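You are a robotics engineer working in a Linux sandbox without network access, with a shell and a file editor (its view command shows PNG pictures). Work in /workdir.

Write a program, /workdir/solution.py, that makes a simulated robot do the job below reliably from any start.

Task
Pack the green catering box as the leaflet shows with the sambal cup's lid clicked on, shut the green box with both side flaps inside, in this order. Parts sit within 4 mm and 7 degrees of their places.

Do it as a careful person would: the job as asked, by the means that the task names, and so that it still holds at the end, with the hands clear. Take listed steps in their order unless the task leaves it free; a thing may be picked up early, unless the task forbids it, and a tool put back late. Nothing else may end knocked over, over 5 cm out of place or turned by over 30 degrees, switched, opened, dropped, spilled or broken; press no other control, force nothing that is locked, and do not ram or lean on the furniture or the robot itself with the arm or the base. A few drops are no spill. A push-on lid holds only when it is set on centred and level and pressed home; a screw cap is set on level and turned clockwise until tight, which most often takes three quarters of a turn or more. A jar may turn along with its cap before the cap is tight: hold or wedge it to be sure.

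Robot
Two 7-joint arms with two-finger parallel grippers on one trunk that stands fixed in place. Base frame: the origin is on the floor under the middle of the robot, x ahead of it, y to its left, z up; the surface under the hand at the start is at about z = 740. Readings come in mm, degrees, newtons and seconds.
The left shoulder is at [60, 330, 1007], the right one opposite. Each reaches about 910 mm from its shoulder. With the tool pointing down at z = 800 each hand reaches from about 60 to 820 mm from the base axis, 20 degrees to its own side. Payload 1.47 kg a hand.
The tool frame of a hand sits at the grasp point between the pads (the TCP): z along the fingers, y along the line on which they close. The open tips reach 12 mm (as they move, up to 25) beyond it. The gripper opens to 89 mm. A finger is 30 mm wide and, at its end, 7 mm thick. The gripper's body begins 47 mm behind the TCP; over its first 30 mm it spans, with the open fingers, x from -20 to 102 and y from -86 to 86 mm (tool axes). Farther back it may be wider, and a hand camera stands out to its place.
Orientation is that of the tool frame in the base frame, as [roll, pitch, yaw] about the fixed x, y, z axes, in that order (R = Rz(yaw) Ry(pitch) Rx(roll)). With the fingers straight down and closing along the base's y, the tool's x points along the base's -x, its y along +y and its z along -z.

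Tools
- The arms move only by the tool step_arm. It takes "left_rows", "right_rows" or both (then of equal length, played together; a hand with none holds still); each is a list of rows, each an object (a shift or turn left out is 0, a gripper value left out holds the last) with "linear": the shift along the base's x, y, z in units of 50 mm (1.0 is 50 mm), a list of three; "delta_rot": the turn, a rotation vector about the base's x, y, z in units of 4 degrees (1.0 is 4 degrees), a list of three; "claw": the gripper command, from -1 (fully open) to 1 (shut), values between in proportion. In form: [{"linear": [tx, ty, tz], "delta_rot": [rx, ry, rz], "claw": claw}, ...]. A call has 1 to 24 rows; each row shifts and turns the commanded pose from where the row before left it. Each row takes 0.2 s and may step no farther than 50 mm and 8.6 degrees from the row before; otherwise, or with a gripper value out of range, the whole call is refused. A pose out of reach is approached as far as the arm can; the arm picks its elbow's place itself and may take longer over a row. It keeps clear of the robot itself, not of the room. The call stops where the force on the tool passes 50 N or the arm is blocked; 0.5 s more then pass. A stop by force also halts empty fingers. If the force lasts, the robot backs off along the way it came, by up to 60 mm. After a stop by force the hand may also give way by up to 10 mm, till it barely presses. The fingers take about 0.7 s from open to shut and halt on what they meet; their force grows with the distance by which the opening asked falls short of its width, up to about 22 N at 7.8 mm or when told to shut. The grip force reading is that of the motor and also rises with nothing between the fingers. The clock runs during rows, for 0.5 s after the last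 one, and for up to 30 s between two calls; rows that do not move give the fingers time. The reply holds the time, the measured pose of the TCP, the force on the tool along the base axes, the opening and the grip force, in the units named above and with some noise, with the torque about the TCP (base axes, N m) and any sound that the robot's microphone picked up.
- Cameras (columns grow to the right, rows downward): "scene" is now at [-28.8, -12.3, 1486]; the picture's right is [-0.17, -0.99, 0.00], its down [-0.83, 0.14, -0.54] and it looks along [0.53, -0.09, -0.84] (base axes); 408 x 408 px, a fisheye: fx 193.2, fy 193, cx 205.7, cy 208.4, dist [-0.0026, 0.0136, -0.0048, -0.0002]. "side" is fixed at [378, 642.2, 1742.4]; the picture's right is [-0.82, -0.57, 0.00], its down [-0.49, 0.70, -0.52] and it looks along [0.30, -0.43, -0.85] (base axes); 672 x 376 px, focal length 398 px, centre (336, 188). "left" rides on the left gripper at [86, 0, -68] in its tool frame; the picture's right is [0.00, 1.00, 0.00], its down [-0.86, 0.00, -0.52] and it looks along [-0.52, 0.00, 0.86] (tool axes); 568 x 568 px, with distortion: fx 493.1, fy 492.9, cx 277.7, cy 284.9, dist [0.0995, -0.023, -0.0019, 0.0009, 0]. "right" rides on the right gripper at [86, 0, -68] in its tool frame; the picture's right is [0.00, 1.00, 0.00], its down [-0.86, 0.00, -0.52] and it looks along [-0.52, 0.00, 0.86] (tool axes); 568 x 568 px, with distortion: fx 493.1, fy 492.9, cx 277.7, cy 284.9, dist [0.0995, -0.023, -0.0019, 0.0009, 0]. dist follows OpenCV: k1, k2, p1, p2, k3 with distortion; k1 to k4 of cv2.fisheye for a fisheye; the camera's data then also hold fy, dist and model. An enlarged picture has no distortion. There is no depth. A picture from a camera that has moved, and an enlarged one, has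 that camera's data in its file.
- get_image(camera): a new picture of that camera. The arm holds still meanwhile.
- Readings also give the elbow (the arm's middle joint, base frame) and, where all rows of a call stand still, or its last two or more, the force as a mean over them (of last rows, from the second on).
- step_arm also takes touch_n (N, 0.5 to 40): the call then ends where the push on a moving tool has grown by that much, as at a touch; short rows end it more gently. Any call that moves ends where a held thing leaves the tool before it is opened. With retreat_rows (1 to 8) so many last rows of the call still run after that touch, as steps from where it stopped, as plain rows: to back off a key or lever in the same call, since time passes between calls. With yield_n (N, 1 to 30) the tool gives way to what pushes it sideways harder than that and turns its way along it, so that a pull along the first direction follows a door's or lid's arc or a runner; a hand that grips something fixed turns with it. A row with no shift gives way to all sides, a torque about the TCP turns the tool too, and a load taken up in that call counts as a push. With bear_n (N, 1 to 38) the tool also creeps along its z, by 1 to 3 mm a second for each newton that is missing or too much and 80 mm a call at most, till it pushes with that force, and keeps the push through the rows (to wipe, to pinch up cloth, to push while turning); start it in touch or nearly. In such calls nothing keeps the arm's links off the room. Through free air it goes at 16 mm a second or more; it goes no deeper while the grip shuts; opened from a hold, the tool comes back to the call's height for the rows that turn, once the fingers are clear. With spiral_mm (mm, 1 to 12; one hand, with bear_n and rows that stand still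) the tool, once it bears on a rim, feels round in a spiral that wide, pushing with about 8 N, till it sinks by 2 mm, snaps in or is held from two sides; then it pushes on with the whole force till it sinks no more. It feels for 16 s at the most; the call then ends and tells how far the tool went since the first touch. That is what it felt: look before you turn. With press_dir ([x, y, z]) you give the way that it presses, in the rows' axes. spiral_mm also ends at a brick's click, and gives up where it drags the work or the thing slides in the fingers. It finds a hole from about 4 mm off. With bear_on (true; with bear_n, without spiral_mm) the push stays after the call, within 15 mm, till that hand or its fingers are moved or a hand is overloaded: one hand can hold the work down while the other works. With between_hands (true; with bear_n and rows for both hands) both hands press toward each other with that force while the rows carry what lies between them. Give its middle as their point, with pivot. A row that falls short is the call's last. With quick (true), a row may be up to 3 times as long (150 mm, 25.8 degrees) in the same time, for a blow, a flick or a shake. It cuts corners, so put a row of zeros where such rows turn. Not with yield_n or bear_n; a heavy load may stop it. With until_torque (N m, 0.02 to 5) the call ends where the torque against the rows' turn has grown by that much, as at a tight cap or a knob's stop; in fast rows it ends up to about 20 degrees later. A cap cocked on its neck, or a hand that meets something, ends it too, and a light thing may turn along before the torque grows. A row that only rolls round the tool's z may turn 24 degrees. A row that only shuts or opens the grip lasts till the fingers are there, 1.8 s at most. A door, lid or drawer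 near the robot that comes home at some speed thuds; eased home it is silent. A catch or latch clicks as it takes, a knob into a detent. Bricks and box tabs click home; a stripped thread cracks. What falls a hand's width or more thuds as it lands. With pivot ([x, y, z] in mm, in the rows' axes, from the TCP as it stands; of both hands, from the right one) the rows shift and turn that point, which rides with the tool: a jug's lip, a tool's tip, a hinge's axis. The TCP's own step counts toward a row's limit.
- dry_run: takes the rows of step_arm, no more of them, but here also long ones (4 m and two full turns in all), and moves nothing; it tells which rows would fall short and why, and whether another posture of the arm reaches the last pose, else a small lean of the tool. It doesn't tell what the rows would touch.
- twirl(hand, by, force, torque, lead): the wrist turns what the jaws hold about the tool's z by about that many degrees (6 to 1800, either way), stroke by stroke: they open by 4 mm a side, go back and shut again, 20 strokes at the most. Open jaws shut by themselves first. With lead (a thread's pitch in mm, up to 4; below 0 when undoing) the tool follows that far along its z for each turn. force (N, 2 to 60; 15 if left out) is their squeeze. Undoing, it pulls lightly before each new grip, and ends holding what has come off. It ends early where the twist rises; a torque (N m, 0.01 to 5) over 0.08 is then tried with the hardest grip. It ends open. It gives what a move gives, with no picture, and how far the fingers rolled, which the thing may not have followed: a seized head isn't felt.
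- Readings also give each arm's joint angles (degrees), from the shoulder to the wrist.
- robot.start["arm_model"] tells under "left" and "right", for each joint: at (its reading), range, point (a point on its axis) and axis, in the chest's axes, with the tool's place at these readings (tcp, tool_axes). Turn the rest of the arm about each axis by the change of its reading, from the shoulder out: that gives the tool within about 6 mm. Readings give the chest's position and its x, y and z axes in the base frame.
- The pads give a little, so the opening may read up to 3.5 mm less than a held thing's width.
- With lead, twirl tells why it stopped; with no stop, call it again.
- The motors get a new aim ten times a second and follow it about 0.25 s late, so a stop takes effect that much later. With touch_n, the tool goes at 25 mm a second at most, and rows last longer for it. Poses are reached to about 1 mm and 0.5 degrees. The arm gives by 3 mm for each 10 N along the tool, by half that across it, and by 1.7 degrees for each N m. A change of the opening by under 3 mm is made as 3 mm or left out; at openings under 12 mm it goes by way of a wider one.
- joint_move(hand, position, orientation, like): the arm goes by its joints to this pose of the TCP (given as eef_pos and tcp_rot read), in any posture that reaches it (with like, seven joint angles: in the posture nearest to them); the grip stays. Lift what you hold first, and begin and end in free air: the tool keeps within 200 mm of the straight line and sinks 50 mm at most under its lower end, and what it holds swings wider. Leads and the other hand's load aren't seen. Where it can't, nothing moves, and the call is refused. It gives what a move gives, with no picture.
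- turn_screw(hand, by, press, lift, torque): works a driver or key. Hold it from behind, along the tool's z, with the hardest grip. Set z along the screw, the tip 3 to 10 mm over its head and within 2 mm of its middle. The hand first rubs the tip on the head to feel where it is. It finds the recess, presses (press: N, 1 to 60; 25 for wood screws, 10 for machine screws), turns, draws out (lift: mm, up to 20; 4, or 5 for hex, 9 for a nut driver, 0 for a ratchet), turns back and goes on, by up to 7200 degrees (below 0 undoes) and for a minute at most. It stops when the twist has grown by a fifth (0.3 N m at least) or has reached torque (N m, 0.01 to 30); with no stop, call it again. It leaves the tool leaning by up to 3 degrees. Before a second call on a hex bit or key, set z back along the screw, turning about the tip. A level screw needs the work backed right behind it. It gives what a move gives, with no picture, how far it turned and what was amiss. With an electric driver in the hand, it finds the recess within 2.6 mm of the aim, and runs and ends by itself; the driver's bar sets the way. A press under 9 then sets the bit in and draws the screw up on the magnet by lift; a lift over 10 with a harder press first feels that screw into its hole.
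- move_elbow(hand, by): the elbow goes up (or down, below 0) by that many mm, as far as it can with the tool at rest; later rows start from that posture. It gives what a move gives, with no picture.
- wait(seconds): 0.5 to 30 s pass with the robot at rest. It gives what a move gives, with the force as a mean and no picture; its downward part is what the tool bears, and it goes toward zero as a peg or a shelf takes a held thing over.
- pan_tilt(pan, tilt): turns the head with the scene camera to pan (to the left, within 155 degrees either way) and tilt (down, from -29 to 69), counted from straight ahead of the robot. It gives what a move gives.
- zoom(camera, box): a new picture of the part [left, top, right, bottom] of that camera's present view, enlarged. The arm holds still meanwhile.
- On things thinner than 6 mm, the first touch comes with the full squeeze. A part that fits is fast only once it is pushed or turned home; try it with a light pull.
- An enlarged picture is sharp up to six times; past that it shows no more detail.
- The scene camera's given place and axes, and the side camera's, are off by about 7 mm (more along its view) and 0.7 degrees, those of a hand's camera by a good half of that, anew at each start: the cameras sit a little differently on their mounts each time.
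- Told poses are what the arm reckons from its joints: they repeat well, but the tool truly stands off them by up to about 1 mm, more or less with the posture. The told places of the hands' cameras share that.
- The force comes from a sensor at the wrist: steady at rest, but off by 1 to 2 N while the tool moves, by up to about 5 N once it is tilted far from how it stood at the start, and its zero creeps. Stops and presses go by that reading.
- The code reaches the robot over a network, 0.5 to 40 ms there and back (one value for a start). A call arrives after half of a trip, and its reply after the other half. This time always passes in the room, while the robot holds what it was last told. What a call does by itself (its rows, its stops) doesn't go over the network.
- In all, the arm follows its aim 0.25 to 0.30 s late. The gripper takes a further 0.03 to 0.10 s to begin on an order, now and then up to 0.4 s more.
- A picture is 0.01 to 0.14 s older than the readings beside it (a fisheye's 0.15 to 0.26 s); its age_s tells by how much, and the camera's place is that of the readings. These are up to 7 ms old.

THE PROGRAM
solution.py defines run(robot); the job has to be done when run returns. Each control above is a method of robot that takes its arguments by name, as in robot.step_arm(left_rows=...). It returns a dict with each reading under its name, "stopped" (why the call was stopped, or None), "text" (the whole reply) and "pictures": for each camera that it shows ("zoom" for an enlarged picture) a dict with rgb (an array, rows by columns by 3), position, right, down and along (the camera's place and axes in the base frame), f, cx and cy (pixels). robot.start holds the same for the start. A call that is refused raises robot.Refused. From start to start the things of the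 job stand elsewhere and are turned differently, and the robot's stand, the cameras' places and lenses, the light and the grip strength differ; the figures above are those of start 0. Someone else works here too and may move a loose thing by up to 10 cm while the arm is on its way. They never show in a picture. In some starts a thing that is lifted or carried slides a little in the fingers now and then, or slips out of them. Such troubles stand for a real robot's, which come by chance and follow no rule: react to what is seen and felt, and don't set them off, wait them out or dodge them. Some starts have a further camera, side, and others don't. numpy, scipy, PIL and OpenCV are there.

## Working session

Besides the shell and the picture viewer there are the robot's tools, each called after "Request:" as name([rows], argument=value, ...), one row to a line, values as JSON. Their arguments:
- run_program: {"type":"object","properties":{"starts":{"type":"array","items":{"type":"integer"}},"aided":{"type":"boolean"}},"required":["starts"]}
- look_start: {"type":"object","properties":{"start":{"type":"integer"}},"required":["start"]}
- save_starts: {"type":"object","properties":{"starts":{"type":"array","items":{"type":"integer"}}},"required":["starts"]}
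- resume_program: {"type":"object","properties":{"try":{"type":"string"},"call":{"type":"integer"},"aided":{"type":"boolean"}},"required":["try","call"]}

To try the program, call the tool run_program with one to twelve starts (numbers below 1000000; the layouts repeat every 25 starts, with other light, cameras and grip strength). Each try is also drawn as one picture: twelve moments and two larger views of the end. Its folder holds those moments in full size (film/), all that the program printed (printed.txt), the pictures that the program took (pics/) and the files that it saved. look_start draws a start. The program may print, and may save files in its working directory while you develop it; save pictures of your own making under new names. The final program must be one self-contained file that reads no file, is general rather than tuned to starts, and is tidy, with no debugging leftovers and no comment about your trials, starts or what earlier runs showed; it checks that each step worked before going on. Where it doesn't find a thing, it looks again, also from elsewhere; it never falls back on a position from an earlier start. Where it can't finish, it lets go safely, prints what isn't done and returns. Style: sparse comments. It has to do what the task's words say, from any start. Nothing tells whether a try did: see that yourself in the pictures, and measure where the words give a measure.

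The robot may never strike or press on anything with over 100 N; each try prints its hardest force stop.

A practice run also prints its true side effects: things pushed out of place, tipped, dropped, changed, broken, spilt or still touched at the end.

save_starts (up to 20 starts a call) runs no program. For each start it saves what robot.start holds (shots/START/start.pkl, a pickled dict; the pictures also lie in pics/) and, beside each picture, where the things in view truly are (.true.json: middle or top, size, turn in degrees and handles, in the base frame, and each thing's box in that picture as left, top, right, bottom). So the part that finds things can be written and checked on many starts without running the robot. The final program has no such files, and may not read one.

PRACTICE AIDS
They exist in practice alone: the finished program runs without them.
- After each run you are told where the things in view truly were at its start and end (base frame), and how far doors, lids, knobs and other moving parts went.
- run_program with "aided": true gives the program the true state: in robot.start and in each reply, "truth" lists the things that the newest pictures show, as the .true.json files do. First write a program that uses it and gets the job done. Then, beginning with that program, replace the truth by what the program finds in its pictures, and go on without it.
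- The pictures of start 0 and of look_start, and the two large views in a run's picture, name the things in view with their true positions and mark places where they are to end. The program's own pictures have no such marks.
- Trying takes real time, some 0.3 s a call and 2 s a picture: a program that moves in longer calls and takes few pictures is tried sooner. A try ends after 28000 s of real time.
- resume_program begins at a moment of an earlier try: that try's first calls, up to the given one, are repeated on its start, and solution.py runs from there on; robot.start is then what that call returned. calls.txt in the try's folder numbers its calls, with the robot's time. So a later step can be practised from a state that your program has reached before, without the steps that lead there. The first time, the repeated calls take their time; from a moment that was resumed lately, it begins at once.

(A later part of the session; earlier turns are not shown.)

```bash
cd /workdir && cat src/f_plan.py
```

```text
# ---------------------------------------------------------------- planning

SPARE = 4.0
UP = np.array([0, 0, 1.0])


def raised(pose, height):
    return shift(z=height) @ pose


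def hover(pose, grasp, out=UP):
    """Where the tool carries a thing just before setting it down at pose."""
    return shift(*out * max(TABLE + HOVER - pose[2, 3], 25) / out[2]) @ pose @ grasp


def route(arm, start, goal, body, obstacles, box=None, margin=10.0, spare=0.0):
    """Stops on a low, free way for the blocks that ride on the tool: straight, or round an end of the box."""
    def gap(pose):
        return clearance(carried(pose, body), obstacles, margin)

    def free(pose):
        return gap(pose) >= min(margin, first + 0.1 * apart(pose, start), last + 0.1 * apart(pose, goal))

    def passable(a, b):
        poses = arm.path([a, b], 20, 8)[:0:-1]
        return (all(free(poses[k]) for k in np.argsort(np.arange(len(poses)) % 5, kind='stable'))
                and arm.solve(poses, spare, obstacles)[1].all())

    first, last, detours, known = gap(start) - 2, max(gap(goal), 0) - 2, [], {}
    if box is not None:
        sideways = [*apply(inv(box), [start[:3, 3], goal[:3, 3]])[:, 1], -30, 190]
        detours = [apply(box, [(x, y, 0) for y in ys])[:, :2] for x in (-320, -250, -190, 190, 250, 320)
                   for count in (1, 2) for ys in itertools.permutations(sideways, count)]
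    ways = [(0, None, np.zeros((0, 2)), ())]
    low, high = sorted((start[2, 3], goal[2, 3]))
    for height in {high, *(TABLE + h for h in (135, 180, 240, 300) if TABLE + h > low)}:
        climb = 8 * (high - low + abs(height - high))
        ways.append((climb + apart(start, goal), height, np.zeros((0, 2)), ()))
        for points, shares in itertools.product(detours, ((0.4, 0.8), (0, 1), (0, 0), (1, 1))):
            length = norm(np.diff([start[:2, 3], *points, goal[:2, 3]], axis=0)).sum()
            ways.append((climb + length + 40 * len(points), height, points, shares[:len(points)]))
    for _, height, points, shares in sorted(ways, key=lambda way: way[0]):
        stops = [goal]
        if height:
            up, over = (raised(pose, height - pose[2, 3]) for pose in (start, goal))
            between = arm.glide(up, over, (0, *shares, 1))
            between[1:-1, :2, 3] = points
            stops = [q for p, q in zip([start, *between], [*between, goal]) if np.abs(p - q).max() > 0.01] or stops
        legs = {np.round(leg, 2).tobytes(): leg for leg in zip([start] + stops, stops)}
        for key in reversed(legs) if all(known.get(key, True) for key in legs) else ():
            known[key] = known.get(key) or passable(*legs[key])
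            if not known[key]:
                break
        if all(map(known.get, legs)):
            return stops
    return None


def can_swing(arm, goal, obstacles, margin=25.0):
    """Whether the empty hand stays in free air if the joints turn straight to their angles at goal."""
    poses, points, _ = arm.forward(np.linspace(arm.read('joint angles'), arm.solve(goal)[0][0], 25))
    room, way = arm.leeway(poses, points, obstacles), poses[:, :3, 3]
    direct = norm(way - np.linspace(way[0], way[-1], len(way))).max() < 170 and way[:, 2].min() > way[[0, -1], 2].min() - 35
    return direct and room.min() >= min(room[0], 0) - 1 and all(
        clearance(carried(pose, hand_blocks(arm.width)), obstacles, margin) >= margin for pose in poses[::-1])


def room_for_hand(pose, width, obstacles, out=UP):
    """The least gap that the hand leaves on its way down to pose."""
    return clearance(carried(pose, hand_blocks(width)), obstacles, 10, out * HOVER / out[2])


def shunned(scene, poses):
    """A cost for the tool's poses that have been tried in vain."""
    return sum(40 * ((norm((poses - pose)[..., :3, 3]) < 12) & (norm((poses - pose)[..., :3, 1:3]).sum(-1) < 0.3))
               for pose in scene.failed)


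def strain(arm, poses, obstacles):
    """How awkward it is for an arm to come down to each pose; infinite where it cannot."""
    flat = poses.reshape(-1, 4, 4)
    joints, free = arm.solve(np.vstack([flat, raised(flat, HOVER)]), SPARE, obstacles)
    cost = np.maximum(np.abs(joints[:, 6]) - 60, 0) / 6 + np.maximum(55 - joints[:, 3], 0)
    cost += np.maximum(30 - joints[:, 5], 0) + np.maximum(-arm.side * np.tile(flat[:, 1, 3], 2), 0) / 10
    return np.where(free, cost, np.inf).reshape(2, *poses.shape[:-2]).max(0)


Transfer = collections.namedtuple('Transfer', 'cost arm turn grasp grip out')


def transfers(arms, scene, name, goal, leeway=0.0, enough=4):
    """Ways to take a thing to goal in one go, the best first.

    The tool takes it at scene.at[name] @ turn @ grasp and leaves it at goal @ drop @ grasp."""
    grip, (poses, dislike) = GRIP[name], grasps(name)
    picks, places = scene.at[name] @ alike(name)[:, None] @ poses, goal @ grip.drop @ poses
    here = there = scene.obstacles(name)
    opening = grip.release + 3 if scene.inside(name) else grip.approach
    if name == 'box':
        here, there = here + carried(scene.at[name], lid_blocks(scene)), there + carried(goal, lid_blocks(scene))
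    if name not in FOODS:
        here = here + scene.dishes
    options = []
    for arm in arms:
        other = carried(arm.other.rest, hand_blocks(OPEN))
        cost = dislike + strain(arm, places, there)
        for k in np.nonzero(np.isfinite(cost))[0]:
            gap = room_for_hand(places[k], grip.release, there + other)
            cost[k] += np.inf if gap < -2 - leeway else 5 * max(3 - gap, 0)
        useful = np.nonzero(np.isfinite(cost))[0]
        if len(useful):
            total = cost[useful] + strain(arm, picks[:, useful], here) + shunned(scene, picks[:, useful])
            options += [(total[t, k], arm, t, useful[k], other) for t, k in zip(*np.nonzero(np.isfinite(total)))]
    found = []
    for cost, arm, t, k, other in sorted(options, key=lambda option: option[0]):
        if sum(way.cost <= cost for way in found) >= enough:
            break
        gap = room_for_hand(picks[t, k], opening, here + other)
        if gap > -leeway:
            found.append(Transfer(cost + 4 * max(8 - gap, 0), arm, alike(name)[t], poses[k], grip._replace(approach=opening), UP))
    return sorted(found, key=lambda way: way.cost)


def can_pick(arms, scene, name):
    """Whether a thing can be gripped in one of the usual ways."""
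    picks, obstacles = (scene.at[name] @ alike(name)[:, None] @ grasps(name)[0]).reshape(-1, 4, 4), scene.obstacles(name)
    opening = GRIP[name].release + 3 if scene.inside(name) else GRIP[name].approach
    reached = np.isfinite([strain(arm, picks, obstacles) for arm in arms]).any(0)
    return any(room_for_hand(pick, opening, obstacles + scene.dishes * (name not in FOODS)) > 0 for pick in picks[reached])


def carrying_route(scene, name, way, goal):
    body = hand_blocks(way.grip.width) + carried(inv(way.grasp), scene.shape(name))
    obstacles = scene.obstacles(name) + carried(way.arm.other.rest, hand_blocks(OPEN))
    start = hover(scene.at[name], way.turn @ way.grasp, way.out)
    return route(way.arm, start, hover(goal, way.grasp), body, obstacles, scene.at['box'], spare=SPARE / 2)


def best_transfer(arms, scene, name, goal, leeway=0.0):
    """The best transfer for which there is a free way, if any; one that keeps low is preferred."""
    found = []
    for way in transfers(arms, scene, name, goal, leeway)[:6]:
        if found and way.cost > min(found)[0]:
            break
        stops = carrying_route(scene, name, way, goal)
        if stops:
            found.append((way.cost + max(stop[2, 3] for stop in stops) - hover(goal, way.grasp)[2, 3], len(found), way))
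    return min(found)[2] if found else None


def odd_grasps(name, pose):
    """Ways to grip a thing across any of its sides, however it lies: (dislike, the tool's pose, grip)."""
    points, usual = np.vstack(FORMS[name]), grasps(name)[0][0, :3, 1]
    centre = apply(pose, (-20, 0, 14.3)) if name == 'drumstick' else middle(name, pose)
    height = centre[2] - apply(pose, points)[:, 2].min()
    sides = [(rz if name in ROUND else rx)(angle)[:3, 1] for angle in range(0, 180, 15)]
    if name not in (*ROUND, 'drumstick'):
        sides = np.eye(3)
    for side, sign in itertools.product(sides, (1, -1)):
        across, wider = sign * pose[:3, :3] @ side, np.ptp(points @ side) - np.ptp(points @ usual)
        grip = Grip(*np.minimum(np.array(GRIP[name][:4]) + wider, OPEN), np.eye(4))
        roll = np.degrees(np.arcsin(np.clip(across[2], -1, 1)))
        if grip.width < 78 and abs(roll) < 40:
            for lean, depth in itertools.product((-38, -30, -20, 0, 20, 32, 44, 53, 62), {min(height - 2, d) for d in (2, 7, 14)}):
                tool = pinch(centre, bearing(across) - 90, lean, grip.width, depth, roll)
                yield abs(lean) / 3 + abs(roll) + 2 * (min(height - 2, 10) - min(depth, 10)), tool, grip


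@functools.cache
def attitudes():
    ways = np.array(list(itertools.product(range(-58, 65, 2), range(-35, 36, 5))))
    return np.array([rx(roll) @ downward(0, lean) for lean, roll in ways]), np.abs(ways) @ (0.3, 1)


def footing(name, grasp, grip, rest):
    """The cost of letting a thing go so that it comes to lie as rest says, and its pose then, above the origin."""
    (turns, dislike), unit_block = attitudes(), corners((-1, 1), (-1, 1), (-1, 1))
    hand = np.vstack([apply(pose, unit_block * half) for width in (grip.width, grip.release) for pose, half in hand_blocks(width)])
    ups, thing = turns[:, 2, :3], apply(inv(grasp), np.vstack(FORMS[name]))
    tilt = np.degrees(np.arccos(np.clip(ups @ (grasp if name in ROUND else rest @ grasp)[2, :3], -1, 1)))
    tilt = np.abs(tilt - tilt_of(rest) * (name in ROUND)) / (STEADY[name] if tilt_of(rest) < 1 else 8)
    fall = np.maximum((thing @ ups.T).min(0) - (hand @ ups.T).min(0) + 3, 0)
    cost = np.where((tilt < 1) & (fall < 9), 60 * tilt ** 2 + 1.5 * fall + dislike, np.inf)
    pose = turns[cost.argmin()] @ inv(grasp)
    return cost.min(), laid(name, shift(*-middle(name, pose)) @ pose, TABLE + fall[cost.argmin()])


def odd_transfers(arms, scene, name, rest):
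    """Ways to take up a thing that lies awkwardly, the best first, each with the pose for letting it go."""
    pose, found = scene.at[name], []
    ways = [(dislike, tool, grip, *footing(name, inv(pose) @ tool, grip, rest)) for dislike, tool, grip in odd_grasps(name, pose)]
    ways = [(dislike + cost, tool, grip, release) for dislike, tool, grip, cost, release in ways if np.isfinite(cost)]
    for arm in arms if ways else ():
        tools = np.array([way[1] for way in ways])
        obstacles = scene.obstacles(name) + carried(arm.other.rest, hand_blocks(OPEN))
        for (cost, tool, grip, release), more in zip(ways, strain(arm, tools, obstacles) + shunned(scene, tools)):
            for out, opening in itertools.product((UP, -tool[:3, 2]), (grip.approach, grip.release + 4)) if np.isfinite(more) else ():
                gap, above = room_for_hand(tool, opening, obstacles, out), hover(pose, inv(pose) @ tool, out)
                if gap > 0.5 and room_for_hand(above, opening, obstacles) > min(gap + 2, 5) and arm.solve(above, SPARE, obstacles)[1][0]:
                    more += 3 * (8 - min(gap, 8)) + grip.approach - opening + 30 * (room_for_hand(tool, opening, scene.dishes, out) < 0)
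                    found.append((Transfer(cost + more, arm, np.eye(4), inv(pose) @ tool, grip._replace(approach=opening), out), release))
                    break
    return sorted(found, key=lambda pair: pair[0].cost)


def landings(scene, name, way, release):
    """Free places at which the tool can let go of a thing, the best first."""
    obstacles = scene.obstacles(name) + scene.dishes + carried(way.arm.other.rest, hand_blocks(OPEN))
    places = [spot[:2, 3] for spot in side_spots(scene, name) if abs(yaw_of(spot)) < 1]
    poses = np.array([shift(*place) @ rz(yaw) @ release for place in places for yaw in range(0, 360, 30)])
    costs = strain(way.arm, poses @ way.grasp, obstacles) + np.arange(len(poses)) // 12 * 2
    for k in np.argsort(costs)[:60]:
        if np.isfinite(costs[k]) and room_for_hand(poses[k] @ way.grasp, way.grip.approach, obstacles) > 1:
            yield poses[k]


def rescue_plan(arms, scene, name, detour=True):
    """A transfer and a spot by which a thing gets upright onto the free table, or else lies better for that."""
    sides = [rest for lying in LYING.get(name, []) if tilt_of(lying) < 100 for rest in (lying, inv(lying))]
    for rest in [np.eye(4)] + sides * detour:
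        for way, release in odd_transfers(arms, scene, name, rest)[:6]:
            for spot in itertools.islice(landings(scene, name, way, release), 6):
                if carrying_route(scene, name, way, spot) and (
                        tilt_of(rest) < 1 or rescue_plan(arms, scene.after(name, laid(name, spot, TABLE)), name, False)):
                    return way, spot
    return None


def handover(arms, scene, name):
    """How an upturned cap goes from hand to hand: the first transfer, the poses it passes, the second transfer, and a spot."""
    def own_side(way, release):
        return next(landings(scene.after(name, shift(450, 250 * way.arm.side, TABLE)), name, way, release), None)

    obstacles, grip = scene.obstacles(name), GRIP[name]
    for first, release in odd_transfers(arms, scene, name, ry(180))[:24:3]:
        taker, heading, stage = first.arm.other, bearing(first.grasp[:3, 1]), own_side(first, release)
        seconds = [Transfer(0, taker, np.eye(4), pinch((0, 0, 1.5), heading + turn, 0, grip.width), grip, UP) for turn in (0, 180)]
        meetings = np.array([shift(x, 0, TABLE + 320) @ rz(yaw) @ rx(-90 * taker.side) @ rz(roll)
                             for x in (400, 480) for yaw in (-25, 0, 25) for roll in range(0, 360, 15)])
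        costs = np.array([sum(strain(way.arm, meetings @ way.grasp, obstacles) + 100 * (meetings @ way.grasp)[:, 2, 1] ** 4
                              for way in (first, second)) for second in seconds])
        k, m = np.unravel_index(costs.argmin(), costs.shape)
        spot = own_side(seconds[k], shift(z=TABLE))
        if (np.isfinite(costs[k, m]) and stage is not None and spot is not None and carrying_route(scene, name, first, stage)
                and carrying_route(scene.after(name, stage), name, first._replace(out=UP), meetings[m])):
            return first, (stage, meetings[m]), seconds[k], spot
    return None


def finger_rest(arms, scene, name):
    """The best arm, and its pose, for laying the shut fingers on top of a thing in the box."""
    base = shift(*scene.at[name][:2, 3], scene.target(name)[2, 3]) @ rz(yaw_of(scene.at['liner']))
    top = (-17, 0, 30) if name == 'drumstick' else (0, 0, SIZE[name][2] - 0.5)
    ways = [(heading, roll) for heading in (0, 180) for roll in (0, 10 if heading == 0 else -10)]
    poses = np.array([base @ pinch(top, heading, 0, 0, roll=roll) for heading, roll in ways])
    others = scene.obstacles(name)
    cost = [2 * abs(roll) + 10 * max(3 - room_for_hand(pose, 0, others), 0) for pose, (_, roll) in zip(poses, ways)]
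    costs = np.array([cost + strain(arm, poses, others) for arm in arms])
    best, k = np.unravel_index(costs.argmin(), costs.shape)
    return (arms[best], poses[k]) if costs.min() < 100 else None


def lid_blocks(scene):
    return [scene.shape('box')[k] for k in (1, 4, 5, 8, 9)]


def can_fork(arms, box, lid, spare=0.0):
    """Whether both hands can get at the flaps and turn them in."""
    stages = [(lid, 0, 34, 35, 0, 45), (lid, 0, 3.5, 20), (lid, FOLDED, 3.5, 20)]
    return all(arm.solve([box @ fork(-arm.side, *stage) for stage in stages], spare)[1].all() for arm in arms)


def can_shut(arms, box):
    return can_fork(arms, box, LID_AT_REST + 4, SPARE) and all(
        arm.solve([box @ fork(-arm.side, 85, FOLDED), box @ fork(-arm.side, 85, FOLDED, 14, 85)], SPARE)[1].all()
        and arm.solve(box @ fork(-arm.side, HALF_SHUT, FOLDED, 14, 80))[0][0, 3] < 167 for arm in arms)


def box_room(pose, lid):
    back = apply(lid_frame(lid), (0, -LID[1], 0))[1] + 5
    return [block((-108, 108), (-72, 72), (0, 57), pose), block((-150, 150), (72, back), (0, 195), pose)]


def box_spots(arms, scene):
    """Poses for the box in which both arms can shut it, the best first, each with the things that are in its way."""
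    loose = {name: carried(scene.at[name], solid(name)) for name in ('liner', 'cup', 'cap') if not scene.inside(name)}
    others, spots = scene.blocks('box', *loose, *scene.contents()) + scene.dishes, []
    grid = itertools.product(range(370, 540, 32), range(-140, 141, 35), range(-120, -59, 15))
    for pose in [scene.at['box']] + [shift(x, y, TABLE) @ rz(yaw) for x, y, yaw in grid]:
        x, y, turn = pose[0, 3], pose[1, 3], abs(wrap(yaw_of(pose) + 90))
        room = box_room(pose, scene.hinges[0])
        gaps = {name: clearance(room, blocks, 55) for name, blocks in loose.items()}
        in_way = [name for name in gaps if gaps[name] < 15]
        gap = min([clearance(room, others, 55)] + [gaps[name] for name in gaps if name not in in_way])
        if gap > 8 and turn < 35:
            cost = turn + 0.3 * abs(y) + 0.2 * abs(x - 450) + max(400 - x, 0) - gap + 80 * len(in_way)
            spots.append((cost - 25 * (pose is scene.at['box']), pose, in_way))
    return (spot[1:] for spot in sorted(spots, key=lambda spot: spot[0]) if can_shut(arms, spot[1]))


def side_spots(scene, name, reserved=()):
    """Free places on the table to set a thing down and take it anew, the nearest first."""
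    others, spots = scene.blocks(name) + scene.dishes + list(reserved), []
    for x, y, yaw in itertools.product(range(360, 730, 60), range(-420, 421, 60), range(0, 360, 45)):
        pose = shift(x, y, TABLE) @ rz(yaw)
        gap = clearance(carried(pose, solid(name)[:1]), others, 60)
        if gap > 25:
            spots.append((norm(pose[:2, 3] - scene.at[name][:2, 3]) - 4 * gap + abs(wrap(yaw - yaw_of(scene.at[name]))), pose))
    return [pose for _, pose in sorted(spots, key=lambda spot: spot[0])]


def hard_things(arms, scene, box):
    """How many things could not go straight into the box, if it stood at that pose."""
    future, count = scene.after('box', box), 0
    for name in ORDER:
        goal = future.target(name)
        count += not transfers(arms, future, name, goal, enough=1)
        future.at[name] = goal
    return count
```

```bash
cd /workdir && sed -n 1,400p src/g_job.py
```

```text
# ---------------------------------------------------------------- the job

SEEN = 0.5
HOLLOW_SEEN = 0.14
TRIES = 8
PATIENCE = 4500
SLIPPED = 'left the tool'
NEAR_VIEWS = slice(2, 6)


class Job:
    def __init__(self, robot):
        self.rig, self.scene = Rig(robot), Scene()
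        self.arms, self.eyes = self.rig.arms, Eyes(self.rig, self.scene)
        self.overview, self.lost = [], []

    # ------------------------------------------------------------ getting about

    def obstacles(self, arm):
        return self.scene.obstacles() + carried(arm.other.pose, hand_blocks(OPEN) + arm.other.burden)

    def follow(self, paths, **options):
        """Plays the arms' paths. Where a load is said to have slipped but is still there, it goes on."""
        while True:
            stopped = self.rig.play({arm: np.array([arm.pose, *poses]) for arm, poses in paths.items()}, **options)
            if not stopped or SLIPPED not in stopped:
                return stopped
            for arm in paths:
                self.check_load(arm)
            row = np.argmin(sum(np.array([apart(pose, arm.pose) + 4 * norm(turn_between(pose, arm.pose)) for pose in poses])
                                for arm, poses in paths.items()))
            paths = {arm: poses[row:] for arm, poses in paths.items()}

    def step(self, arm, *stops, step=40.0, **options):
        self.unhindered(self.follow({arm: arm.path([arm.pose, *stops], step)[1:]}, **options))

    def unhindered(self, stopped):
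        if stopped:
            raise Trouble(stopped)

    def settle(self, arm, goal):
        for _ in range(3):
            if apart(arm.pose, goal) > 0.45:
                self.step(arm, goal)

    def swing(self, arm, goal):
        self.unhindered(arm.swing(goal, arm.solve(goal)[0][0]))

    def straighten(self, arm):
        """Turns the elbow back upright, in steps so small that the tool stays where it is."""
        pose, joints = arm.pose, arm.read('joint angles')[None]
        for swivel in np.linspace(joints[0, 2], 0, int(abs(joints[0, 2]) + 17) // 13)[1:]:
            joints[0, 2] = swivel
            joints = arm.converge(joints, pose[None], 10)[0]
            if arm.swing(pose, joints[0]):
                self.check_load(arm)

    def lead(self, arm, *stops):
        """Goes through the stops in straight lines, with the elbow kept up."""
        poses = arm.path([arm.pose, *stops], 28 if arm.load else 40)[1:]
        while len(poses):
            self.straighten(arm)
            rows = arm.steady_rows(poses)
            self.unhindered(self.follow({arm: poses[:rows]}))
            poses = poses[rows:]
        self.straighten(arm)

    def travel(self, arm, *goals, alone=True):
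        """Goes to the first of the goals that can be reached: with a load low and level, without one by the joints."""
        if alone:
            self.park(arm.other)
        obstacles, body = self.obstacles(arm), hand_blocks(arm.width) + arm.burden
        for (margin, spare), goal in itertools.product(((10, 0), (4, -4)), np.array(goals)[arm.solve(goals)[1]][:4]):
            if not arm.load and can_swing(arm, goal, obstacles):
                return self.swing(arm, goal)
            stops = route(arm, arm.pose, goal, body, obstacles, self.scene.at.get('box', shift(450)) if arm.load else None, margin, spare)
            if stops and arm.load:
                return self.lead(arm, *stops)
            while stops:
                k = next((k for k in reversed(range(len(stops))) if can_swing(arm, stops[k], obstacles)), None)
                self.lead(arm, stops[0]) if k is None else self.swing(arm, stops[k])
                stops = stops[(k or 0) + 1:]
            if stops is not None:
                return None
        if arm.load or not alone or apart(arm.pose, arm.rest) < 20:
            if arm.pose[2, 3] > TABLE + 330 or not arm.solve(raised(arm.pose, 40), -25)[1][0]:
                raise Trouble(f'the {arm.name} hand has no free way')
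            self.step(arm, raised(arm.pose, 40), step=20, touch_n=5)
            return self.travel(arm, *goals, alone=alone)
        self.park(arm)
        return self.travel(arm, *goals)

    def park(self, arm):
        if apart(arm.pose, arm.rest) > 20:
            self.travel(arm, arm.rest, alone=False)

    def back_off(self, arm):
        height = TABLE + HOVER + 45 - arm.pose[2, 3]
        if height > 5:
            self.step(arm, raised(arm.pose, height), step=20)

    def creep(self, arm, depth, idle, done, steps=25):
        """Goes down by depth a step, or up, without dragging sideways, until done(force) holds."""
        start = arm.pose
        for _ in range(steps):
            force = arm.force - idle
            if done(force[2]):
                return True
            self.step(arm, shift(*0.1 * force[:2], arm.pose[2, 3] - start[2, 3] - depth) @ start)
        return False

    # ------------------------------------------------------------ looking

    def middle(self, name):
        return middle(name, self.scene.at[name])

    def look(self, arm, point, distance=300, slant=0, turn=0, screens=()):
        """A picture of a point from about that side, past the screens if that can be done."""
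        tries = itertools.product((0, 50, 110), (0, 8, -8, 16, -16, 26, -26, -45), (0, 25, -25, 50, -50, 80, -80))
        poses = np.array([viewpoint(point, distance + d, arm.azimuth(point) + turn + t, slant + s)
                          for d, s, t in sorted(tries, key=lambda k: k[0] / 4 + 2 * abs(k[1]) + abs(k[2]) / 3)])
        obstacles = self.scene.obstacles()
        poses = [pose for pose in poses[arm.solve(poses, SPARE, obstacles)[1]] if clearance(carried(pose, hand_blocks(OPEN)), obstacles, 40) > 30]
        if not poses:
            raise OutOfSight(f'the {arm.name} camera cannot get there')
        self.travel(arm, *sorted(poses, key=lambda pose: hidden(screens, np.array([point]), (pose @ MOUNT)[:3, 3])[0]))
        if arm.width < OPEN - 5:
            arm.grip(OPEN)
        return self.eyes.snap(arm)

    def survey(self):
        """Looks over the table, the far side first: that draws the elbows in, away from the wall."""
        left, right = self.arms
        views = self.overview = []
        stations = [(arm, viewpoint([x, arm.side * y, TABLE], 500, 0, slant))
                    for x, y, slant in ((690, 280, 3), (590, 280, 12), (420, 250, 0)) for arm in self.arms]
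        for arm, pose in stations + [(left, viewpoint([450, 0, TABLE], 500, -30)), (right, viewpoint([720, 0, TABLE], 480, 25, 5))]:
            if len(views) >= len(stations):
                self.swing(arm.other, arm.other.rest)
            self.swing(arm, pose)
            views.append(self.eyes.snap(arm))
        self.eyes.balance(views)
        self.eyes.calibrate(views[NEAR_VIEWS], {})
        for _ in range(2):
            for name in THINGS:
                if name not in self.scene.at:
                    self.accept(name, self.eyes.search(name, views)[0], 0.6)
            self.eyes.calibrate(views[NEAR_VIEWS], {name: views for name in self.scene.at if name != 'rice'})
        for name in THINGS:
            if name not in self.scene.at:
                self.hunt(name, np.array([560, 0, TABLE]))
        self.scene.dishes = [block((-72, 72), (-72, 72), (-4, 8), self.scene.at[name]) for name in FOODS]
        self.rig.wall = min(NEAREST_WALL, *(pose[1, 3] - 110 for pose in self.scene.at.values()))

    def free_arm(self, point):
        """The empty hand that is best placed to look at a point."""
        return min(self.arms, key=lambda arm: 1e4 * bool(arm.load) - arm.side * point[1] + 0.15 * norm(arm.pose[:3, 3] - point))

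    def hunt(self, name, around):
        """Looks for a thing from ever more places, beginning at around."""
        spots = [np.array([x, y, TABLE]) for x in (400, 570, 740) for y in range(-450, 451, 180)]
        spots.sort(key=lambda spot: norm(spot - around))
        views, allowed, best = [], np.ones(GRID.shape[:2], bool), NO_FIT
        screens = carried(self.scene.at['box'], self.scene.shape('box')) if name != 'box' and 'box' in self.scene.at else []
        for spot, slant in [(around, 25), (around, 0)] + list(zip(spots, itertools.cycle((0, 25)))):
            with contextlib.suppress(Trouble):
                views.append(self.look(self.free_arm(spot), [*spot[:2], TABLE + 15], 420, slant, 0, screens))
            if len(views) < 2:
                continue
            fit = self.eyes.search(name, views, [np.eye(4)] + LYING.get(name, []) * (name == 'cup'), allowed=allowed)[0]
            if name == 'box':
                guesses = [pose for pose in (fit.pose, self.scene.at.get(name)) if pose is not None]
                fit = max([fit] + [self.eyes.fit_box(views, pose) for pose in guesses], key=lambda fit: fit.agreement * min(fit.shown, 0.6))
            elif fit.agreement > 0.2:
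                allowed &= norm(GRID - middle(name, fit.pose)[:2]) > 25
                fit = self.examine(name, middle(name, fit.pose), screens)
            best = max(best, fit, key=lambda fit: fit.agreement)
            if self.accept(name, best, 0.65 - 0.01 * len(views), hinges=name == 'box'):
                return
        raise Trouble(f'the {name} was not found')

    def examine(self, name, point, screens):
        """Looks closely, from several sides, at what may be the thing."""
        arm, views = self.free_arm(point), []
        for slant, turn in ((35, -80), (38, 0), (35, 80), (0, 0)):
            with contextlib.suppress(Trouble):
                views.append(self.look(arm, point, 240 + SIZE[name][0] / 2, slant, turn, screens))
        fit = self.eyes.locate(name, views, point)
        if name == 'cap' and fit.agreement > SEEN and max(self.eyes.hollow_up(views, fit.pose), default=0) > HOLLOW_SEEN:
            return fit._replace(pose=fit.pose @ shift(z=10) @ ry(180))
        return fit

    def accept(self, name, fit, enough=SEEN, hinges=False):
        if fit.agreement > enough:
            self.scene.move(name, fit.pose)
            self.scene.hinges = fit.hinges if hinges else self.scene.hinges
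            self.lost = [other for other in self.lost if other != name]
        return fit.agreement > enough

    def update(self, name, views, spread=UPRIGHT, enough=SEEN):
        """Corrects the belief about a thing; False if the views do not show it there."""
        return self.accept(name, self.eyes.fit(name, views, self.scene.at[name], spread), enough)

    def miss(self, name, complaint='is not where it was'):
        self.lost.append(name)
        return Trouble(f'the {name} {complaint}')

    def register(self, view):
        """Brings the box and all that is in it into line with a near view."""
        return self.accept('box', self.eyes.fit('box', [view], self.scene.at['box'], NEARBY, riders=self.scene.contents()), 0.35)

    def look_into_box(self):
        point = self.middle('box') - (20, 0, 0)
        arm = min(self.arms, key=lambda arm: 1e4 * bool(arm.load) + norm(arm.pose[:3, 3] - point))
        return [self.look(arm, point, 280, slant, turn * arm.side) for slant, turn in ((20, -25), (0, 30))]

    def inspect(self):
        """Takes stock of the box and of what is in it."""
        views, at = self.look_into_box(), self.scene.at
        if not self.update('box', views):
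            raise self.miss('box')
        for view in views:
            view.tool = at['box'] @ inv(self.eyes.fit('box', [view], at['box'], NEARBY).pose) @ view.tool
        contents = self.scene.contents()
        for name in contents:
            if name == 'liner' and len(contents) > 1:
                self.update(name, views, NEARBY, 0.3)
            elif not (name == 'cup' and self.scene.capped or self.update(name, views)):
                self.lost.append(name)

    def look_round_box(self):
        """Finds how the box stands and how far its lid and flaps are turned."""
        first = self.free_arm(self.middle('box'))
        views = [self.look(arm, self.middle('box'), 380, 0, turn) for arm in (first, first.other) for turn in (-70, 0, 70)]
        if not self.accept('box', self.eyes.fit_box(views, self.scene.at['box']), hinges=True):
            raise self.miss('box')
        return views

    # ------------------------------------------------------------ handling

    def check_load(self, arm, view=None):
        """Makes sure that what a hand should hold is still in it."""
        if not arm.load:
            return
        name, pose = arm.load.name, arm.pose @ arm.load.pose
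        if name in FOODS:
            view = view or self.eyes.snap(arm)
            held = self.eyes.fit(name, [view], view.tool @ arm.load.pose, BETWEEN_PADS, axes=view.tool).agreement > 0.25
        else:
            held = arm.width > (arm.load.way.grip.width + 2 * arm.load.way.grip.squeeze) / 3
        if not held:
            arm.load = None
            self.scene.fallen.add(name)
            self.scene.move(name, raised(level(pose), TABLE - pose[2, 3]))
            if self.scene.inside(name) and apart(self.scene.at[name], self.scene.target(name)) < 35:
                self.scene.move(name, self.scene.target(name))
            raise self.miss(name, 'slipped out of the fingers')

    def close_on(self, arm, name, grip):
        """Shuts the fingers on a thing, on food no harder than it needs; False if it is not between them."""
        arm.grip(grip.squeeze)
        if name not in FOODS:
            return (grip.width + 2 * grip.squeeze) / 3 < arm.width < grip.width + 3
        for _ in range(5):  # the fingers may overshoot by 3 mm, which breaks tofu that is already squeezed
            force = arm.read('finger_force')
            self.rig.call('wait', seconds=0.5)
            if (force + arm.read('finger_force')) / 2 > (0.8 if name == 'tofu' else 2):
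                return abs(arm.width - grip.width) < 5
            if arm.width < grip.width - 3:
                break
            arm.grip(arm.width - 2)
        return False

    def take(self, name, way):
        """Grips a thing where it lies."""
        arm, hold, at = way.arm, way.turn @ way.grasp, self.scene.at
        inside, before = self.scene.inside(name), at[name]

        def see(views):
            if inside:
                self.register(views[0])
            if not self.update(name, views, enough=0.35 if name in self.scene.fallen else SEEN) or apart(before, at[name]) > 10:
                raise self.miss(name)

        views = []
        with contextlib.suppress(OutOfSight):
            if not inside:
                slant = 25 if tilt_of(at[name] @ hold) < 165 else 0
                views.append(self.look(arm, self.middle(name), 400 if name == 'box' else 300, slant, 0, self.scene.blocks(name)))
                see(views)
        arm.grip(way.grip.approach)
        self.scene.failed.append(at[name] @ hold)
        self.travel(arm, hover(at[name], hold, way.out))
        see([self.eyes.snap(arm)] + (views if name == 'box' or tilt_of(at[name] @ hold) < 140 else []))
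        goal = at[name] @ hold
        self.step(arm, shift(*45 * way.out) @ goal)
        try:
            stopped = self.follow({arm: arm.path([arm.pose, goal], 10)[1:]}, touch_n=5)
            if apart(arm.pose, goal) > 7:
                raise Trouble(stopped or f'the fingers cannot get to the {name}')
            self.settle(arm, raised(goal, 2 if stopped else 0))
            fit = self.eyes.fit(name, [self.eyes.snap(arm)], at[name], NEARBY)
            if name not in ('box', 'liner') and fit.shown > 0.15 and fit.agreement < 0.25:
                raise self.miss(name)
            if not self.close_on(arm, name, way.grip):
                arm.grip(way.grip.approach)
                raise self.miss(name, 'is not between the fingers')
        except Trouble:
            self.lost.append(name)
            self.step(arm, hover(at[name], hold, way.out), step=20)
            raise
        self.scene.failed.pop()
        origin = at.pop(name) @ way.turn
        arm.load = Load(name, inv(arm.pose) @ origin, self.scene.shape(name), origin, way)

    def box_stands(self, watcher):
        """Whether the resting hand sees the box where it is believed to be."""
        view = self.eyes.snap(watcher)
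        fit = self.eyes.fit('box', [view], self.scene.at['box'])
        return fit.agreement > SEEN and apart(fit.pose, self.scene.at['box']) < 8

    def aim(self, arm, spot):
        """The tool's pose for letting go of the load: in its place, or else at a spot on the table."""
        name = arm.load.name
        return (self.scene.target(name) @ GRIP[name].drop if spot is None else raised(spot, 1)) @ inv(arm.load.pose)

    def sight(self, arm, spot, anew=True):
        """Looks at the load in the fingers, and past it at its place."""
        view, name, pose = self.eyes.snap(arm), arm.load.name, arm.load.pose
        self.check_load(arm, view)
        if name == 'cap' or name in FOODS:
            fit = self.eyes.fit(name, [view], view.tool @ pose, BETWEEN_PADS if name == 'cap' else ALONG_PADS, axes=view.tool)
            if fit.agreement > SEEN:
                arm.load = arm.load._replace(pose=inv(view.tool) @ fit.pose)
        if spot is None and anew and (name == 'liner' or not self.register(view)) and not self.box_stands(arm.other):
            raise self.miss('box')
        return view

    def lift(self, arm):
        grasp = inv(arm.load.pose)
        if arm.pose[2, 3] < hover(arm.load.origin, grasp)[2, 3]:
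            self.step(arm, hover(arm.pose @ arm.load.pose, grasp, arm.load.way.out), step=20)
        self.check_load(arm)

    def bring(self, arm, spot):
        """Lifts the load and carries it to just above its goal."""
        self.lift(arm)
        name, above = arm.load.name, hover(self.aim(arm, spot) @ arm.load.pose, inv(arm.load.pose))
        capping = name == 'cap' and spot is None and not self.scene.clicked
        aside = [shift(*(-d * unit(above[:3, 0] * (1, 1, 0)))) @ above for d in (40, 25)]
        self.travel(arm, *(aside if capping and tilt_of(above) < 165 else []), above)
        view = self.sight(arm, spot)
        if capping and not self.update('cup', [view], NEARBY, 0.4):
            raise self.miss('cup')
        low = raised(self.aim(arm, spot), 20)
        self.step(arm, hover(low @ arm.load.pose, inv(arm.load.pose)), low, step=20)
        if name != 'liner' and spot is None:
            self.sight(arm, spot, not capping)
        self.settle(arm, raised(self.aim(arm, spot), 20))

    def put(self, arm, spot=None):
        """Sets the load down in its place, or else at a spot on the table, and lets go."""
        name, grip, goal = arm.load.name, arm.load.way.grip, self.aim(arm, spot)
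        if name == 'cap' and spot is None and not self.scene.clicked:
            self.click(arm, goal)
        else:
            self.lower(arm, goal, 8 if spot is None else 20)
        self.scene.move(name, self.scene.target(name) if spot is None else spot)
        arm.grip(grip.release if spot is None else max(grip.approach, min(grip.release + 10, OPEN)))
        arm.load = None
        self.step(arm, arm.pose @ shift(z=-12), raised(arm.pose @ shift(z=-12), HOVER - 12), step=20)

    def lower(self, arm, goal, short):
        """Brings the load down to at most so far short of goal; where a finger lands on the box's rim, a little farther in."""
        across = unit(goal[:3, 1] * (1, 1, 0))
        for _ in range(3):
            stopped = self.follow({arm: arm.path([arm.pose, goal], 10)[1:]}, touch_n=5)
            if apart(arm.pose, goal) < short:
                return
            if short > 10:
                break
            goal = shift(*1.5 * across * np.sign(across @ (self.scene.at['box'] - goal)[:3, 3])) @ goal
            self.step(arm, raised(arm.pose, 6), raised(goal, arm.pose[2, 3] + 6 - goal[2, 3]))
        raise Trouble(stopped or f'the {arm.load.name} cannot be brought down there')

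    def click(self, arm, goal):
        """Hooks the tilted cap over the cup's rim, draws the cup in under it, levels it and presses it home."""
        def held(frame, x, z, tilt=12):
            return frame @ shift(x + 20, 0, z) @ ry(tilt) @ shift(-20) @ inv(frame) @ goal

        def merit(frame):
            gap = room_for_hand(held(frame, 4.5, 1), arm.width, self.scene.obstacles('cup'))
            return 3 * min(gap, 2) + 50 * arm.solve(held(frame, 4.5, 1))[1][0] - frame[:2, 0] @ offset

        offset, seat = self.scene.remedy('cup')[0], shift(*(goal @ arm.load.pose)[:3, 3])
        frame = max((seat @ rz(bearing(goal[:3, 1]) + turn) for turn in (90, -90)), key=merit)
        self.step(arm, held(frame, 4.5, 14), held(frame, 4.5, 6), step=10)
        idle = arm.force
```

```bash
cd /workdir && sed -n 401,760p src/g_job.py
```

```text
        if not self.creep(arm, 1, idle, lambda force: force > 1.2, 12):
            raise Trouble('the cap does not meet the cup')
        z = arm.pose[2, 3] - held(frame, 4.5, 0)[2, 3] + 1.5
        self.step(arm, held(frame, 4.5, z))
        self.unhindered(self.follow({arm: [held(frame, x, z) for x in np.linspace(4.5, -0.3, 5)[1:]]
                                     + [held(frame, -0.3 - k / 2, z - k / 2, 12 - 12 * k) for k in np.linspace(0, 1, 6)]}))
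        if arm.force[2] - idle[2] > 1.5:
            raise Trouble('the cap does not go over the rim')
        self.settle(arm, shift(*offset, z - 0.5) @ goal)
        self.press_home(arm, idle, 19)

    def press_home(self, arm, idle, most):
        self.rig.heard = ''
        self.creep(arm, 1.5, idle, lambda force: force > most or 'snap' in self.rig.heard)
        self.creep(arm, -2, idle, lambda force: force < 2.5)
        self.scene.clicked = 'snap' in self.rig.heard

    def plan(self, name, goal):
        if name in ('box', 'liner') or self.scene.stands(name):
            return best_transfer(self.arms, self.scene, name, goal) or best_transfer(self.arms, self.scene, name, goal, 3)
        return None

    def move(self, name, way, spot):
        self.take(name, way)
        self.bring(way.arm, spot)
        self.put(way.arm, spot)

    def carry(self, name, spot=None):
        """Takes a thing to its place, or else to a spot on the table; if need be, by way of other spots."""
        goal = self.scene.target(name) if spot is None else spot
        for _ in range(5):
            way = self.plan(name, goal)
            if way:
                return self.move(name, way, spot)
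            if not self.set_aside(name, goal) and not self.rescue(name):
                break
        raise self.miss(name, 'is out of reach')

    def set_aside(self, name, goal=None, reserved=()):
        """Puts a thing on a free spot, from where it can go to its goal; False if there is none."""
        found = []
        if name in ('box', 'liner') or self.scene.stands(name) and can_pick(self.arms, self.scene, name):
            for spot in side_spots(self.scene, name, reserved)[:150]:
                way = best_transfer(self.arms, self.scene, name, spot)
                onward = way and (goal is None or best_transfer(self.arms, self.scene.after(name, spot), name, goal))
                if onward:
                    found.append((way.cost + (goal is not None and onward.cost) + 2 * len(found), len(found), way, spot))
                    if min(found)[0] < 15 + 6 * len(found):
                        break
        if found:
            self.move(name, *min(found)[2:])
        return bool(found)

    def rescue(self, name):
        """Gets a thing that has tipped over, or lies in a tight place, upright onto the free table; False if it cannot."""
        upturned = name == 'cap' and tilt_of(self.scene.at[name]) > 120
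        plan = name in STEADY and (handover if upturned else rescue_plan)(self.arms, self.scene, name)
        if plan:
            (self.turn_over if upturned else self.move)(name, *plan)
            self.hunt(name, self.middle(name))
        return bool(plan)

    def turn_over(self, name, first, passed, second, spot):
        """One hand holds the thing out, and the other takes it from the far side and sets it down."""
        giver, taker = first.arm, second.arm
        self.take(name, first)
        self.lift(giver)
        for pose in passed:
            self.travel(giver, hover(pose, first.grasp))
        self.check_load(giver)
        goal = giver.pose @ giver.load.pose @ second.grasp
        taker.grip(second.grip.approach)
        self.travel(taker, goal @ shift(z=-70), alone=False)
        try:
            self.step(taker, goal, step=10, touch_n=5)
            if not self.close_on(taker, name, second.grip):
                raise Trouble(f'the {name} did not go from hand to hand')
            giver.load, taker.load = None, giver.load._replace(pose=inv(second.grasp), origin=spot, way=second)
        finally:
            empty = taker if giver.load else giver
            empty.grip(second.grip.approach)
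            self.step(empty, empty.pose @ shift(z=-70), step=20)
        self.bring(taker, spot)
        self.put(taker, spot)

    def nudge(self, name):
        """Takes a thing that is nearly in its place, and shifts it there."""
        ways = transfers(self.arms, self.scene, name, self.scene.target(name), 1)
        if ways:
            self.take(name, ways[0])
            self.settle(ways[0].arm, raised(self.aim(ways[0].arm, None), 1.5))
            self.put(ways[0].arm)
        return bool(ways)

    def rest_fingers(self, name):
        """Brings the shut fingers down to just above a thing in the box. Returns the arm, if one can."""
        way = finger_rest(self.arms, self.scene, name)
        if not way:
            return None
        arm, pose = way
        arm.grip(0)
        self.travel(arm, raised(pose, TABLE + HOVER + 10 - pose[2, 3] + tip(0)))
        if not self.follow({arm: arm.path([arm.pose, raised(pose, 5)], 10)[1:]}, touch_n=2):
            self.settle(arm, raised(pose, 5))
        return arm

    def lift_fingers(self, arm):
        self.step(arm, raised(arm.pose, 6), raised(arm.pose, 60), step=20)

    def slide(self, name):
        """Rests the shut fingers lightly on a thing in the box, and draws it to its place."""
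        arm = self.rest_fingers(name)
        if arm:
            if self.creep(arm, 0.9, arm.force, lambda force: force > (1.2 if name == 'tofu' else 2), 14):
                (offset, turn), centre = self.scene.remedy(name), shift(*self.middle(name))
                self.unhindered(self.follow({arm: [shift(*k * offset) @ centre @ rz(k * turn) @ inv(centre) @ arm.pose
                                                   for k in np.linspace(0, 1, 6)[1:]]}))
            self.lift_fingers(arm)
        return bool(arm)

    def press_cap(self):
        """Presses on the middle of a cap that lies on the cup but has not clicked."""
        arm = self.rest_fingers('cap')
        if arm:
            self.press_home(arm, arm.force, 30)
            self.lift_fingers(arm)

    def insist(self, action):
        """Repeats an action until it works, taking stock anew after each mishap."""
        for attempt in range(TRIES):
            try:
                if attempt:
                    self.recover()
                return action()
            except Trouble as trouble:
                if attempt == TRIES - 1 or self.rig.state['time'] > PATIENCE:
                    raise
                print(f'Trying again: {trouble}')

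    def unload(self, arm):
        """Puts a load back where it came from, or else sets it down on whatever lies below."""
        with contextlib.suppress(Trouble):
            if arm.load and arm.load.way.out is UP:
                self.bring(arm, arm.load.origin)
                self.put(arm, arm.load.origin)
        if arm.load:
            name, pose, grip = arm.load.name, arm.pose @ arm.load.pose, arm.load.way.grip
            self.follow({arm: arm.path([arm.pose, raised(arm.pose, TABLE - pose[2, 3])], 15)[1:]}, touch_n=3)
            self.scene.move(name, arm.pose @ arm.load.pose)
            self.lost.append(name)
            arm.grip(grip.approach)
            arm.load = None
            self.back_off(arm)

    def recover(self):
        for arm in self.arms:
            self.back_off(arm)
        for arm in self.arms:
            self.unload(arm)
        for name in sorted(set(self.lost), key=lambda name: (name != 'box', self.lost.index(name))):
            self.hunt(name, self.middle(name))
        if self.scene.contents() and self.scene.hinges[0] > 85 and max(self.scene.hinges[1:]) < 20:
            self.inspect()
        if self.lost:
            raise Trouble(f'the {self.lost[0]} is not where it was')

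    # ------------------------------------------------------------ the steps

    def set_box(self):
        """Stands the box where both hands can shut it."""
        choices = []
        for spot, in_way in itertools.islice(box_spots(self.arms, self.scene), 5):
            if spot is self.scene.at['box'] or transfers(self.arms, self.scene, 'box', spot, enough=1) or in_way:
                hard = 0 if in_way else hard_things(self.arms, self.scene, spot)
                choices.append((hard + 1.5 * len(in_way), len(choices), spot, in_way))
                if not hard:
                    break
        if not choices:
            raise Trouble('there is no room for the box')
        spot, in_way = min(choices)[2:]
        stays = spot is self.scene.at['box']
        for name in in_way:
            if not self.set_aside(name, reserved=box_room(spot, self.scene.hinges[0])):
                self.rescue(name)
                raise Trouble(f'the {name} is in the way of the box')
        if not stays:
            self.carry('box', spot)

    def measure_box(self):
        """Looks at the box from all round with both hands, which also tells better how their cameras sit."""
        lid, views = self.scene.hinges[0], self.look_round_box()
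        if self.scene.hinges[0] > lid + 6:
            self.set_box()
            views = self.look_round_box()
        still = [name for name in ('liner', 'cap', 'cup', 'tofu', 'drumstick')
                 if self.eyes.fit(name, self.overview, self.scene.at[name], NEARBY).agreement > SEEN]
        self.eyes.calibrate(views + self.overview[NEAR_VIEWS], {'box': views, **{name: self.overview for name in still}})

    def correct(self, name):
        """Sets right a thing that sits off its place in the box; False if there is nothing to be done."""
        shifted, turned = self.scene.error(name)
        if name == 'liner':
            return self.scene.contents() == [name] and (shifted > 1.6 or turned > 1.2) and self.nudge(name)
        if name in FOODS and turned > 4.5 and self.nudge(name):
            return True
        offset, turn = self.scene.remedy(name)
        return name != 'cup' and (norm(offset) > 1.7 or abs(turn) > 3.5) and self.slide(name)

    def pack(self, name):
        """Puts a thing in its place, and sees that all in the box sits well."""
        due = ORDER[:ORDER.index(name) + 1]
        for thing in due:
            if not self.scene.packed(thing):
                self.carry(thing)
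                self.inspect()
                if thing == 'cap' and self.scene.capped and not self.scene.clicked:
                    self.press_cap()
                    self.inspect()
        for attempt in range(4):
            for thing in due:
                if thing in self.lost or not self.scene.packed(thing):
                    raise Trouble(f'the {thing} is not in its place')
            if attempt == 3 or not [thing for thing in due if self.correct(thing)]:
                break
            self.inspect()

    def fold_flap(self, arm):
        """Straddles a flap with the fingers and turns it in."""
        scene, hinge = self.scene, 1 + (arm.side < 0)
        box, lid, fold = scene.at['box'], scene.hinges[0], scene.hinges[hinge]
        arm.grip(34)
        self.travel(arm, *(box @ fork(-arm.side, lid, fold, 34, back, out=out) for back, out in ((70, 0), (35, 45))), alone=False)
        fit = self.eyes.fit('box', [self.eyes.snap(arm)], box, NEARBY)
        if fit.shown > 0.15 and fit.agreement < 0.3:
            raise self.miss('box')
        self.step(arm, box @ fork(-arm.side, lid, fold, 34), step=20, touch_n=4)
        arm.grip(3.5)
        self.unhindered(self.follow({arm: [box @ fork(-arm.side, lid, f) for f in np.linspace(fold, FOLDED, 15)]}))
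        scene.hinges[hinge] = FOLDED

    def tuck_in(self):
        """Folds both flaps and lowers the lid until they are inside the box."""
        (left, right), box, lid = self.arms, self.scene.at['box'], self.scene.hinges[0]
        for arm in self.arms:
            self.park(arm)
        try:
            self.fold_flap(left)
            left.grip(12)
            self.step(left, box @ fork(-1, lid, FOLDED, 12, aside=4.25))
            self.fold_flap(right)
            idle = right.force
            right.grip(0)
            if right.read('finger_force') < 10:
                right.grip(12)
                right.grip(0)
            if right.width < 0.15 or not self.creep(right, 1, idle, lambda force: force > 5, 8):
                raise Trouble('the flap is not between the fingers')
            angle, lower = lid, 0.0
            for angles in np.linspace(lid, HALF_SHUT, 21)[1:].reshape(5, 4):  # the pinching hand keeps the box down on the table
                sunk = (box @ fork(1, angle, FOLDED))[2, 3] - right.pose[2, 3] + lower
                self.unhindered(self.follow({left: [box @ fork(-1, a, FOLDED, 12, aside=4.25) for a in angles],
                                             right: [raised(box, -sunk) @ fork(1, a, FOLDED) for a in angles]}))
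                self.scene.hinges[0] = angle = angles[-1]
                lower = np.clip((6 + idle[2] - right.force[2]) / 3, -1.5, 1.5)
        finally:
            self.unfork()

    def unfork(self):
        """Draws both hands off the flaps."""
        box, lid = self.scene.at['box'], self.scene.hinges[0]
        for arm in self.arms:
            if apart(arm.pose, arm.rest) > 20 and arm.width < 14:
                arm.grip(14)
        self.scene.hinges[1:] = np.minimum(self.scene.hinges[1:], 92 if lid < ALMOST_IN else SPRUNG)
        for arm in self.arms:
            if apart(arm.pose, arm.rest) > 20:
                clear = arm.pose @ shift(z=-80)
                self.step(arm, clear, *[box @ lid_frame(a) @ inv(box @ lid_frame(lid)) @ clear
                                        for a in np.linspace(lid, max(lid, 85), 3)[1:]], step=20)
                self.park(arm)

    def meet_lid(self, start, end):
        """Brings the shut fingers up to the lid; returns the arm and its way along the lid's arc."""
        arm, box, fingers = self.rig.right, self.scene.at['box'], pinch((0, 15.5 * np.sign(start - end), 0), 90, 0, 0)
        way = [box @ shift(*apply(lid_frame(a), (0, -125, 0))) @ fingers for a in np.linspace(start, end, 18)]
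        arm.grip(0)
        self.travel(arm, way[0])
        return arm, way[1:]

    def bend_lid(self, angle):
        """Pushes the lid about upright; from behind a little too far, since it springs back."""
        lid = self.scene.hinges[0]
        arm, way = self.meet_lid(*((lid + 22, angle - 10) if lid > angle else (lid - 22, angle)))
        self.unhindered(self.follow({arm: way + way[:10:-1]}))
        self.scene.hinges[0] = angle
        self.step(arm, raised(arm.pose, 70))

    def press_lid(self):
        arm, way = self.meet_lid(70, 2)
        idle = arm.force
        self.unhindered(self.follow({arm: way}))
        self.creep(arm, 1.5, idle, lambda force: force > 3, 8)
        self.scene.hinges[:] = 0, 97, 97
        self.back_off(arm)

    def tucked(self):
        """Whether the lid is well down, and a look past each end of the box shows no flap outside."""
        box, lid = self.scene.at['box'], self.scene.hinges[0]
        for arm in self.arms if lid < ALMOST_IN else ():
            spots = apply(box @ flap_frame(-arm.side, lid, SPRUNG), corners((-20 * arm.side, -32 * arm.side), (-25, -45, -65), (0,)))
            view = self.look(arm, spots.mean(0))
            eye = view.camera[:3, 3]
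            clear = ~hidden(carried(box, box_blocks(lid, FOLDED, FOLDED)), 2 * spots - eye, eye)
            if (likeness('box', view.colour(view.project(spots)))[clear] > 0.5).sum() > 2:
                return False
        return lid < ALMOST_IN

    def shut(self):
        scene = self.scene
        self.look_round_box()
        lid = scene.hinges[0]
        if 55 < lid < 85 and not self.tucked() or lid > LID_AT_REST and not can_fork(self.arms, scene.at['box'], lid):
            self.bend_lid(100)
            self.look_round_box()
        if scene.hinges[0] >= 85:
            self.tuck_in()
            self.look_round_box()
        if not self.tucked():
            raise Trouble('the flaps are not both inside')
        self.press_lid()
        self.look_round_box()
        if scene.hinges[0] > 4:
            raise Trouble('the lid stands open')

    def withdraw(self):
        """Lets go of whatever is held, and takes both hands clear."""
        for action, arm in itertools.product((self.back_off, self.unload, self.park), self.arms):
            with contextlib.suppress(Trouble):
                action(arm)


def run(robot):
    job = Job(robot)
    steps = {'find the things': job.survey, 'stand the box ready': job.set_box, 'measure the box': job.measure_box,
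             **{f'pack the {name}': functools.partial(job.pack, name) for name in ORDER}, 'shut the box': job.shut}
    try:
        for title in list(steps):
            job.insist(steps[title])
            del steps[title]
        print('The box is packed and shut.')
    except Trouble as trouble:
        print(f'Giving up: {trouble}. Not done: {", ".join(steps)}.')
    job.withdraw()
```

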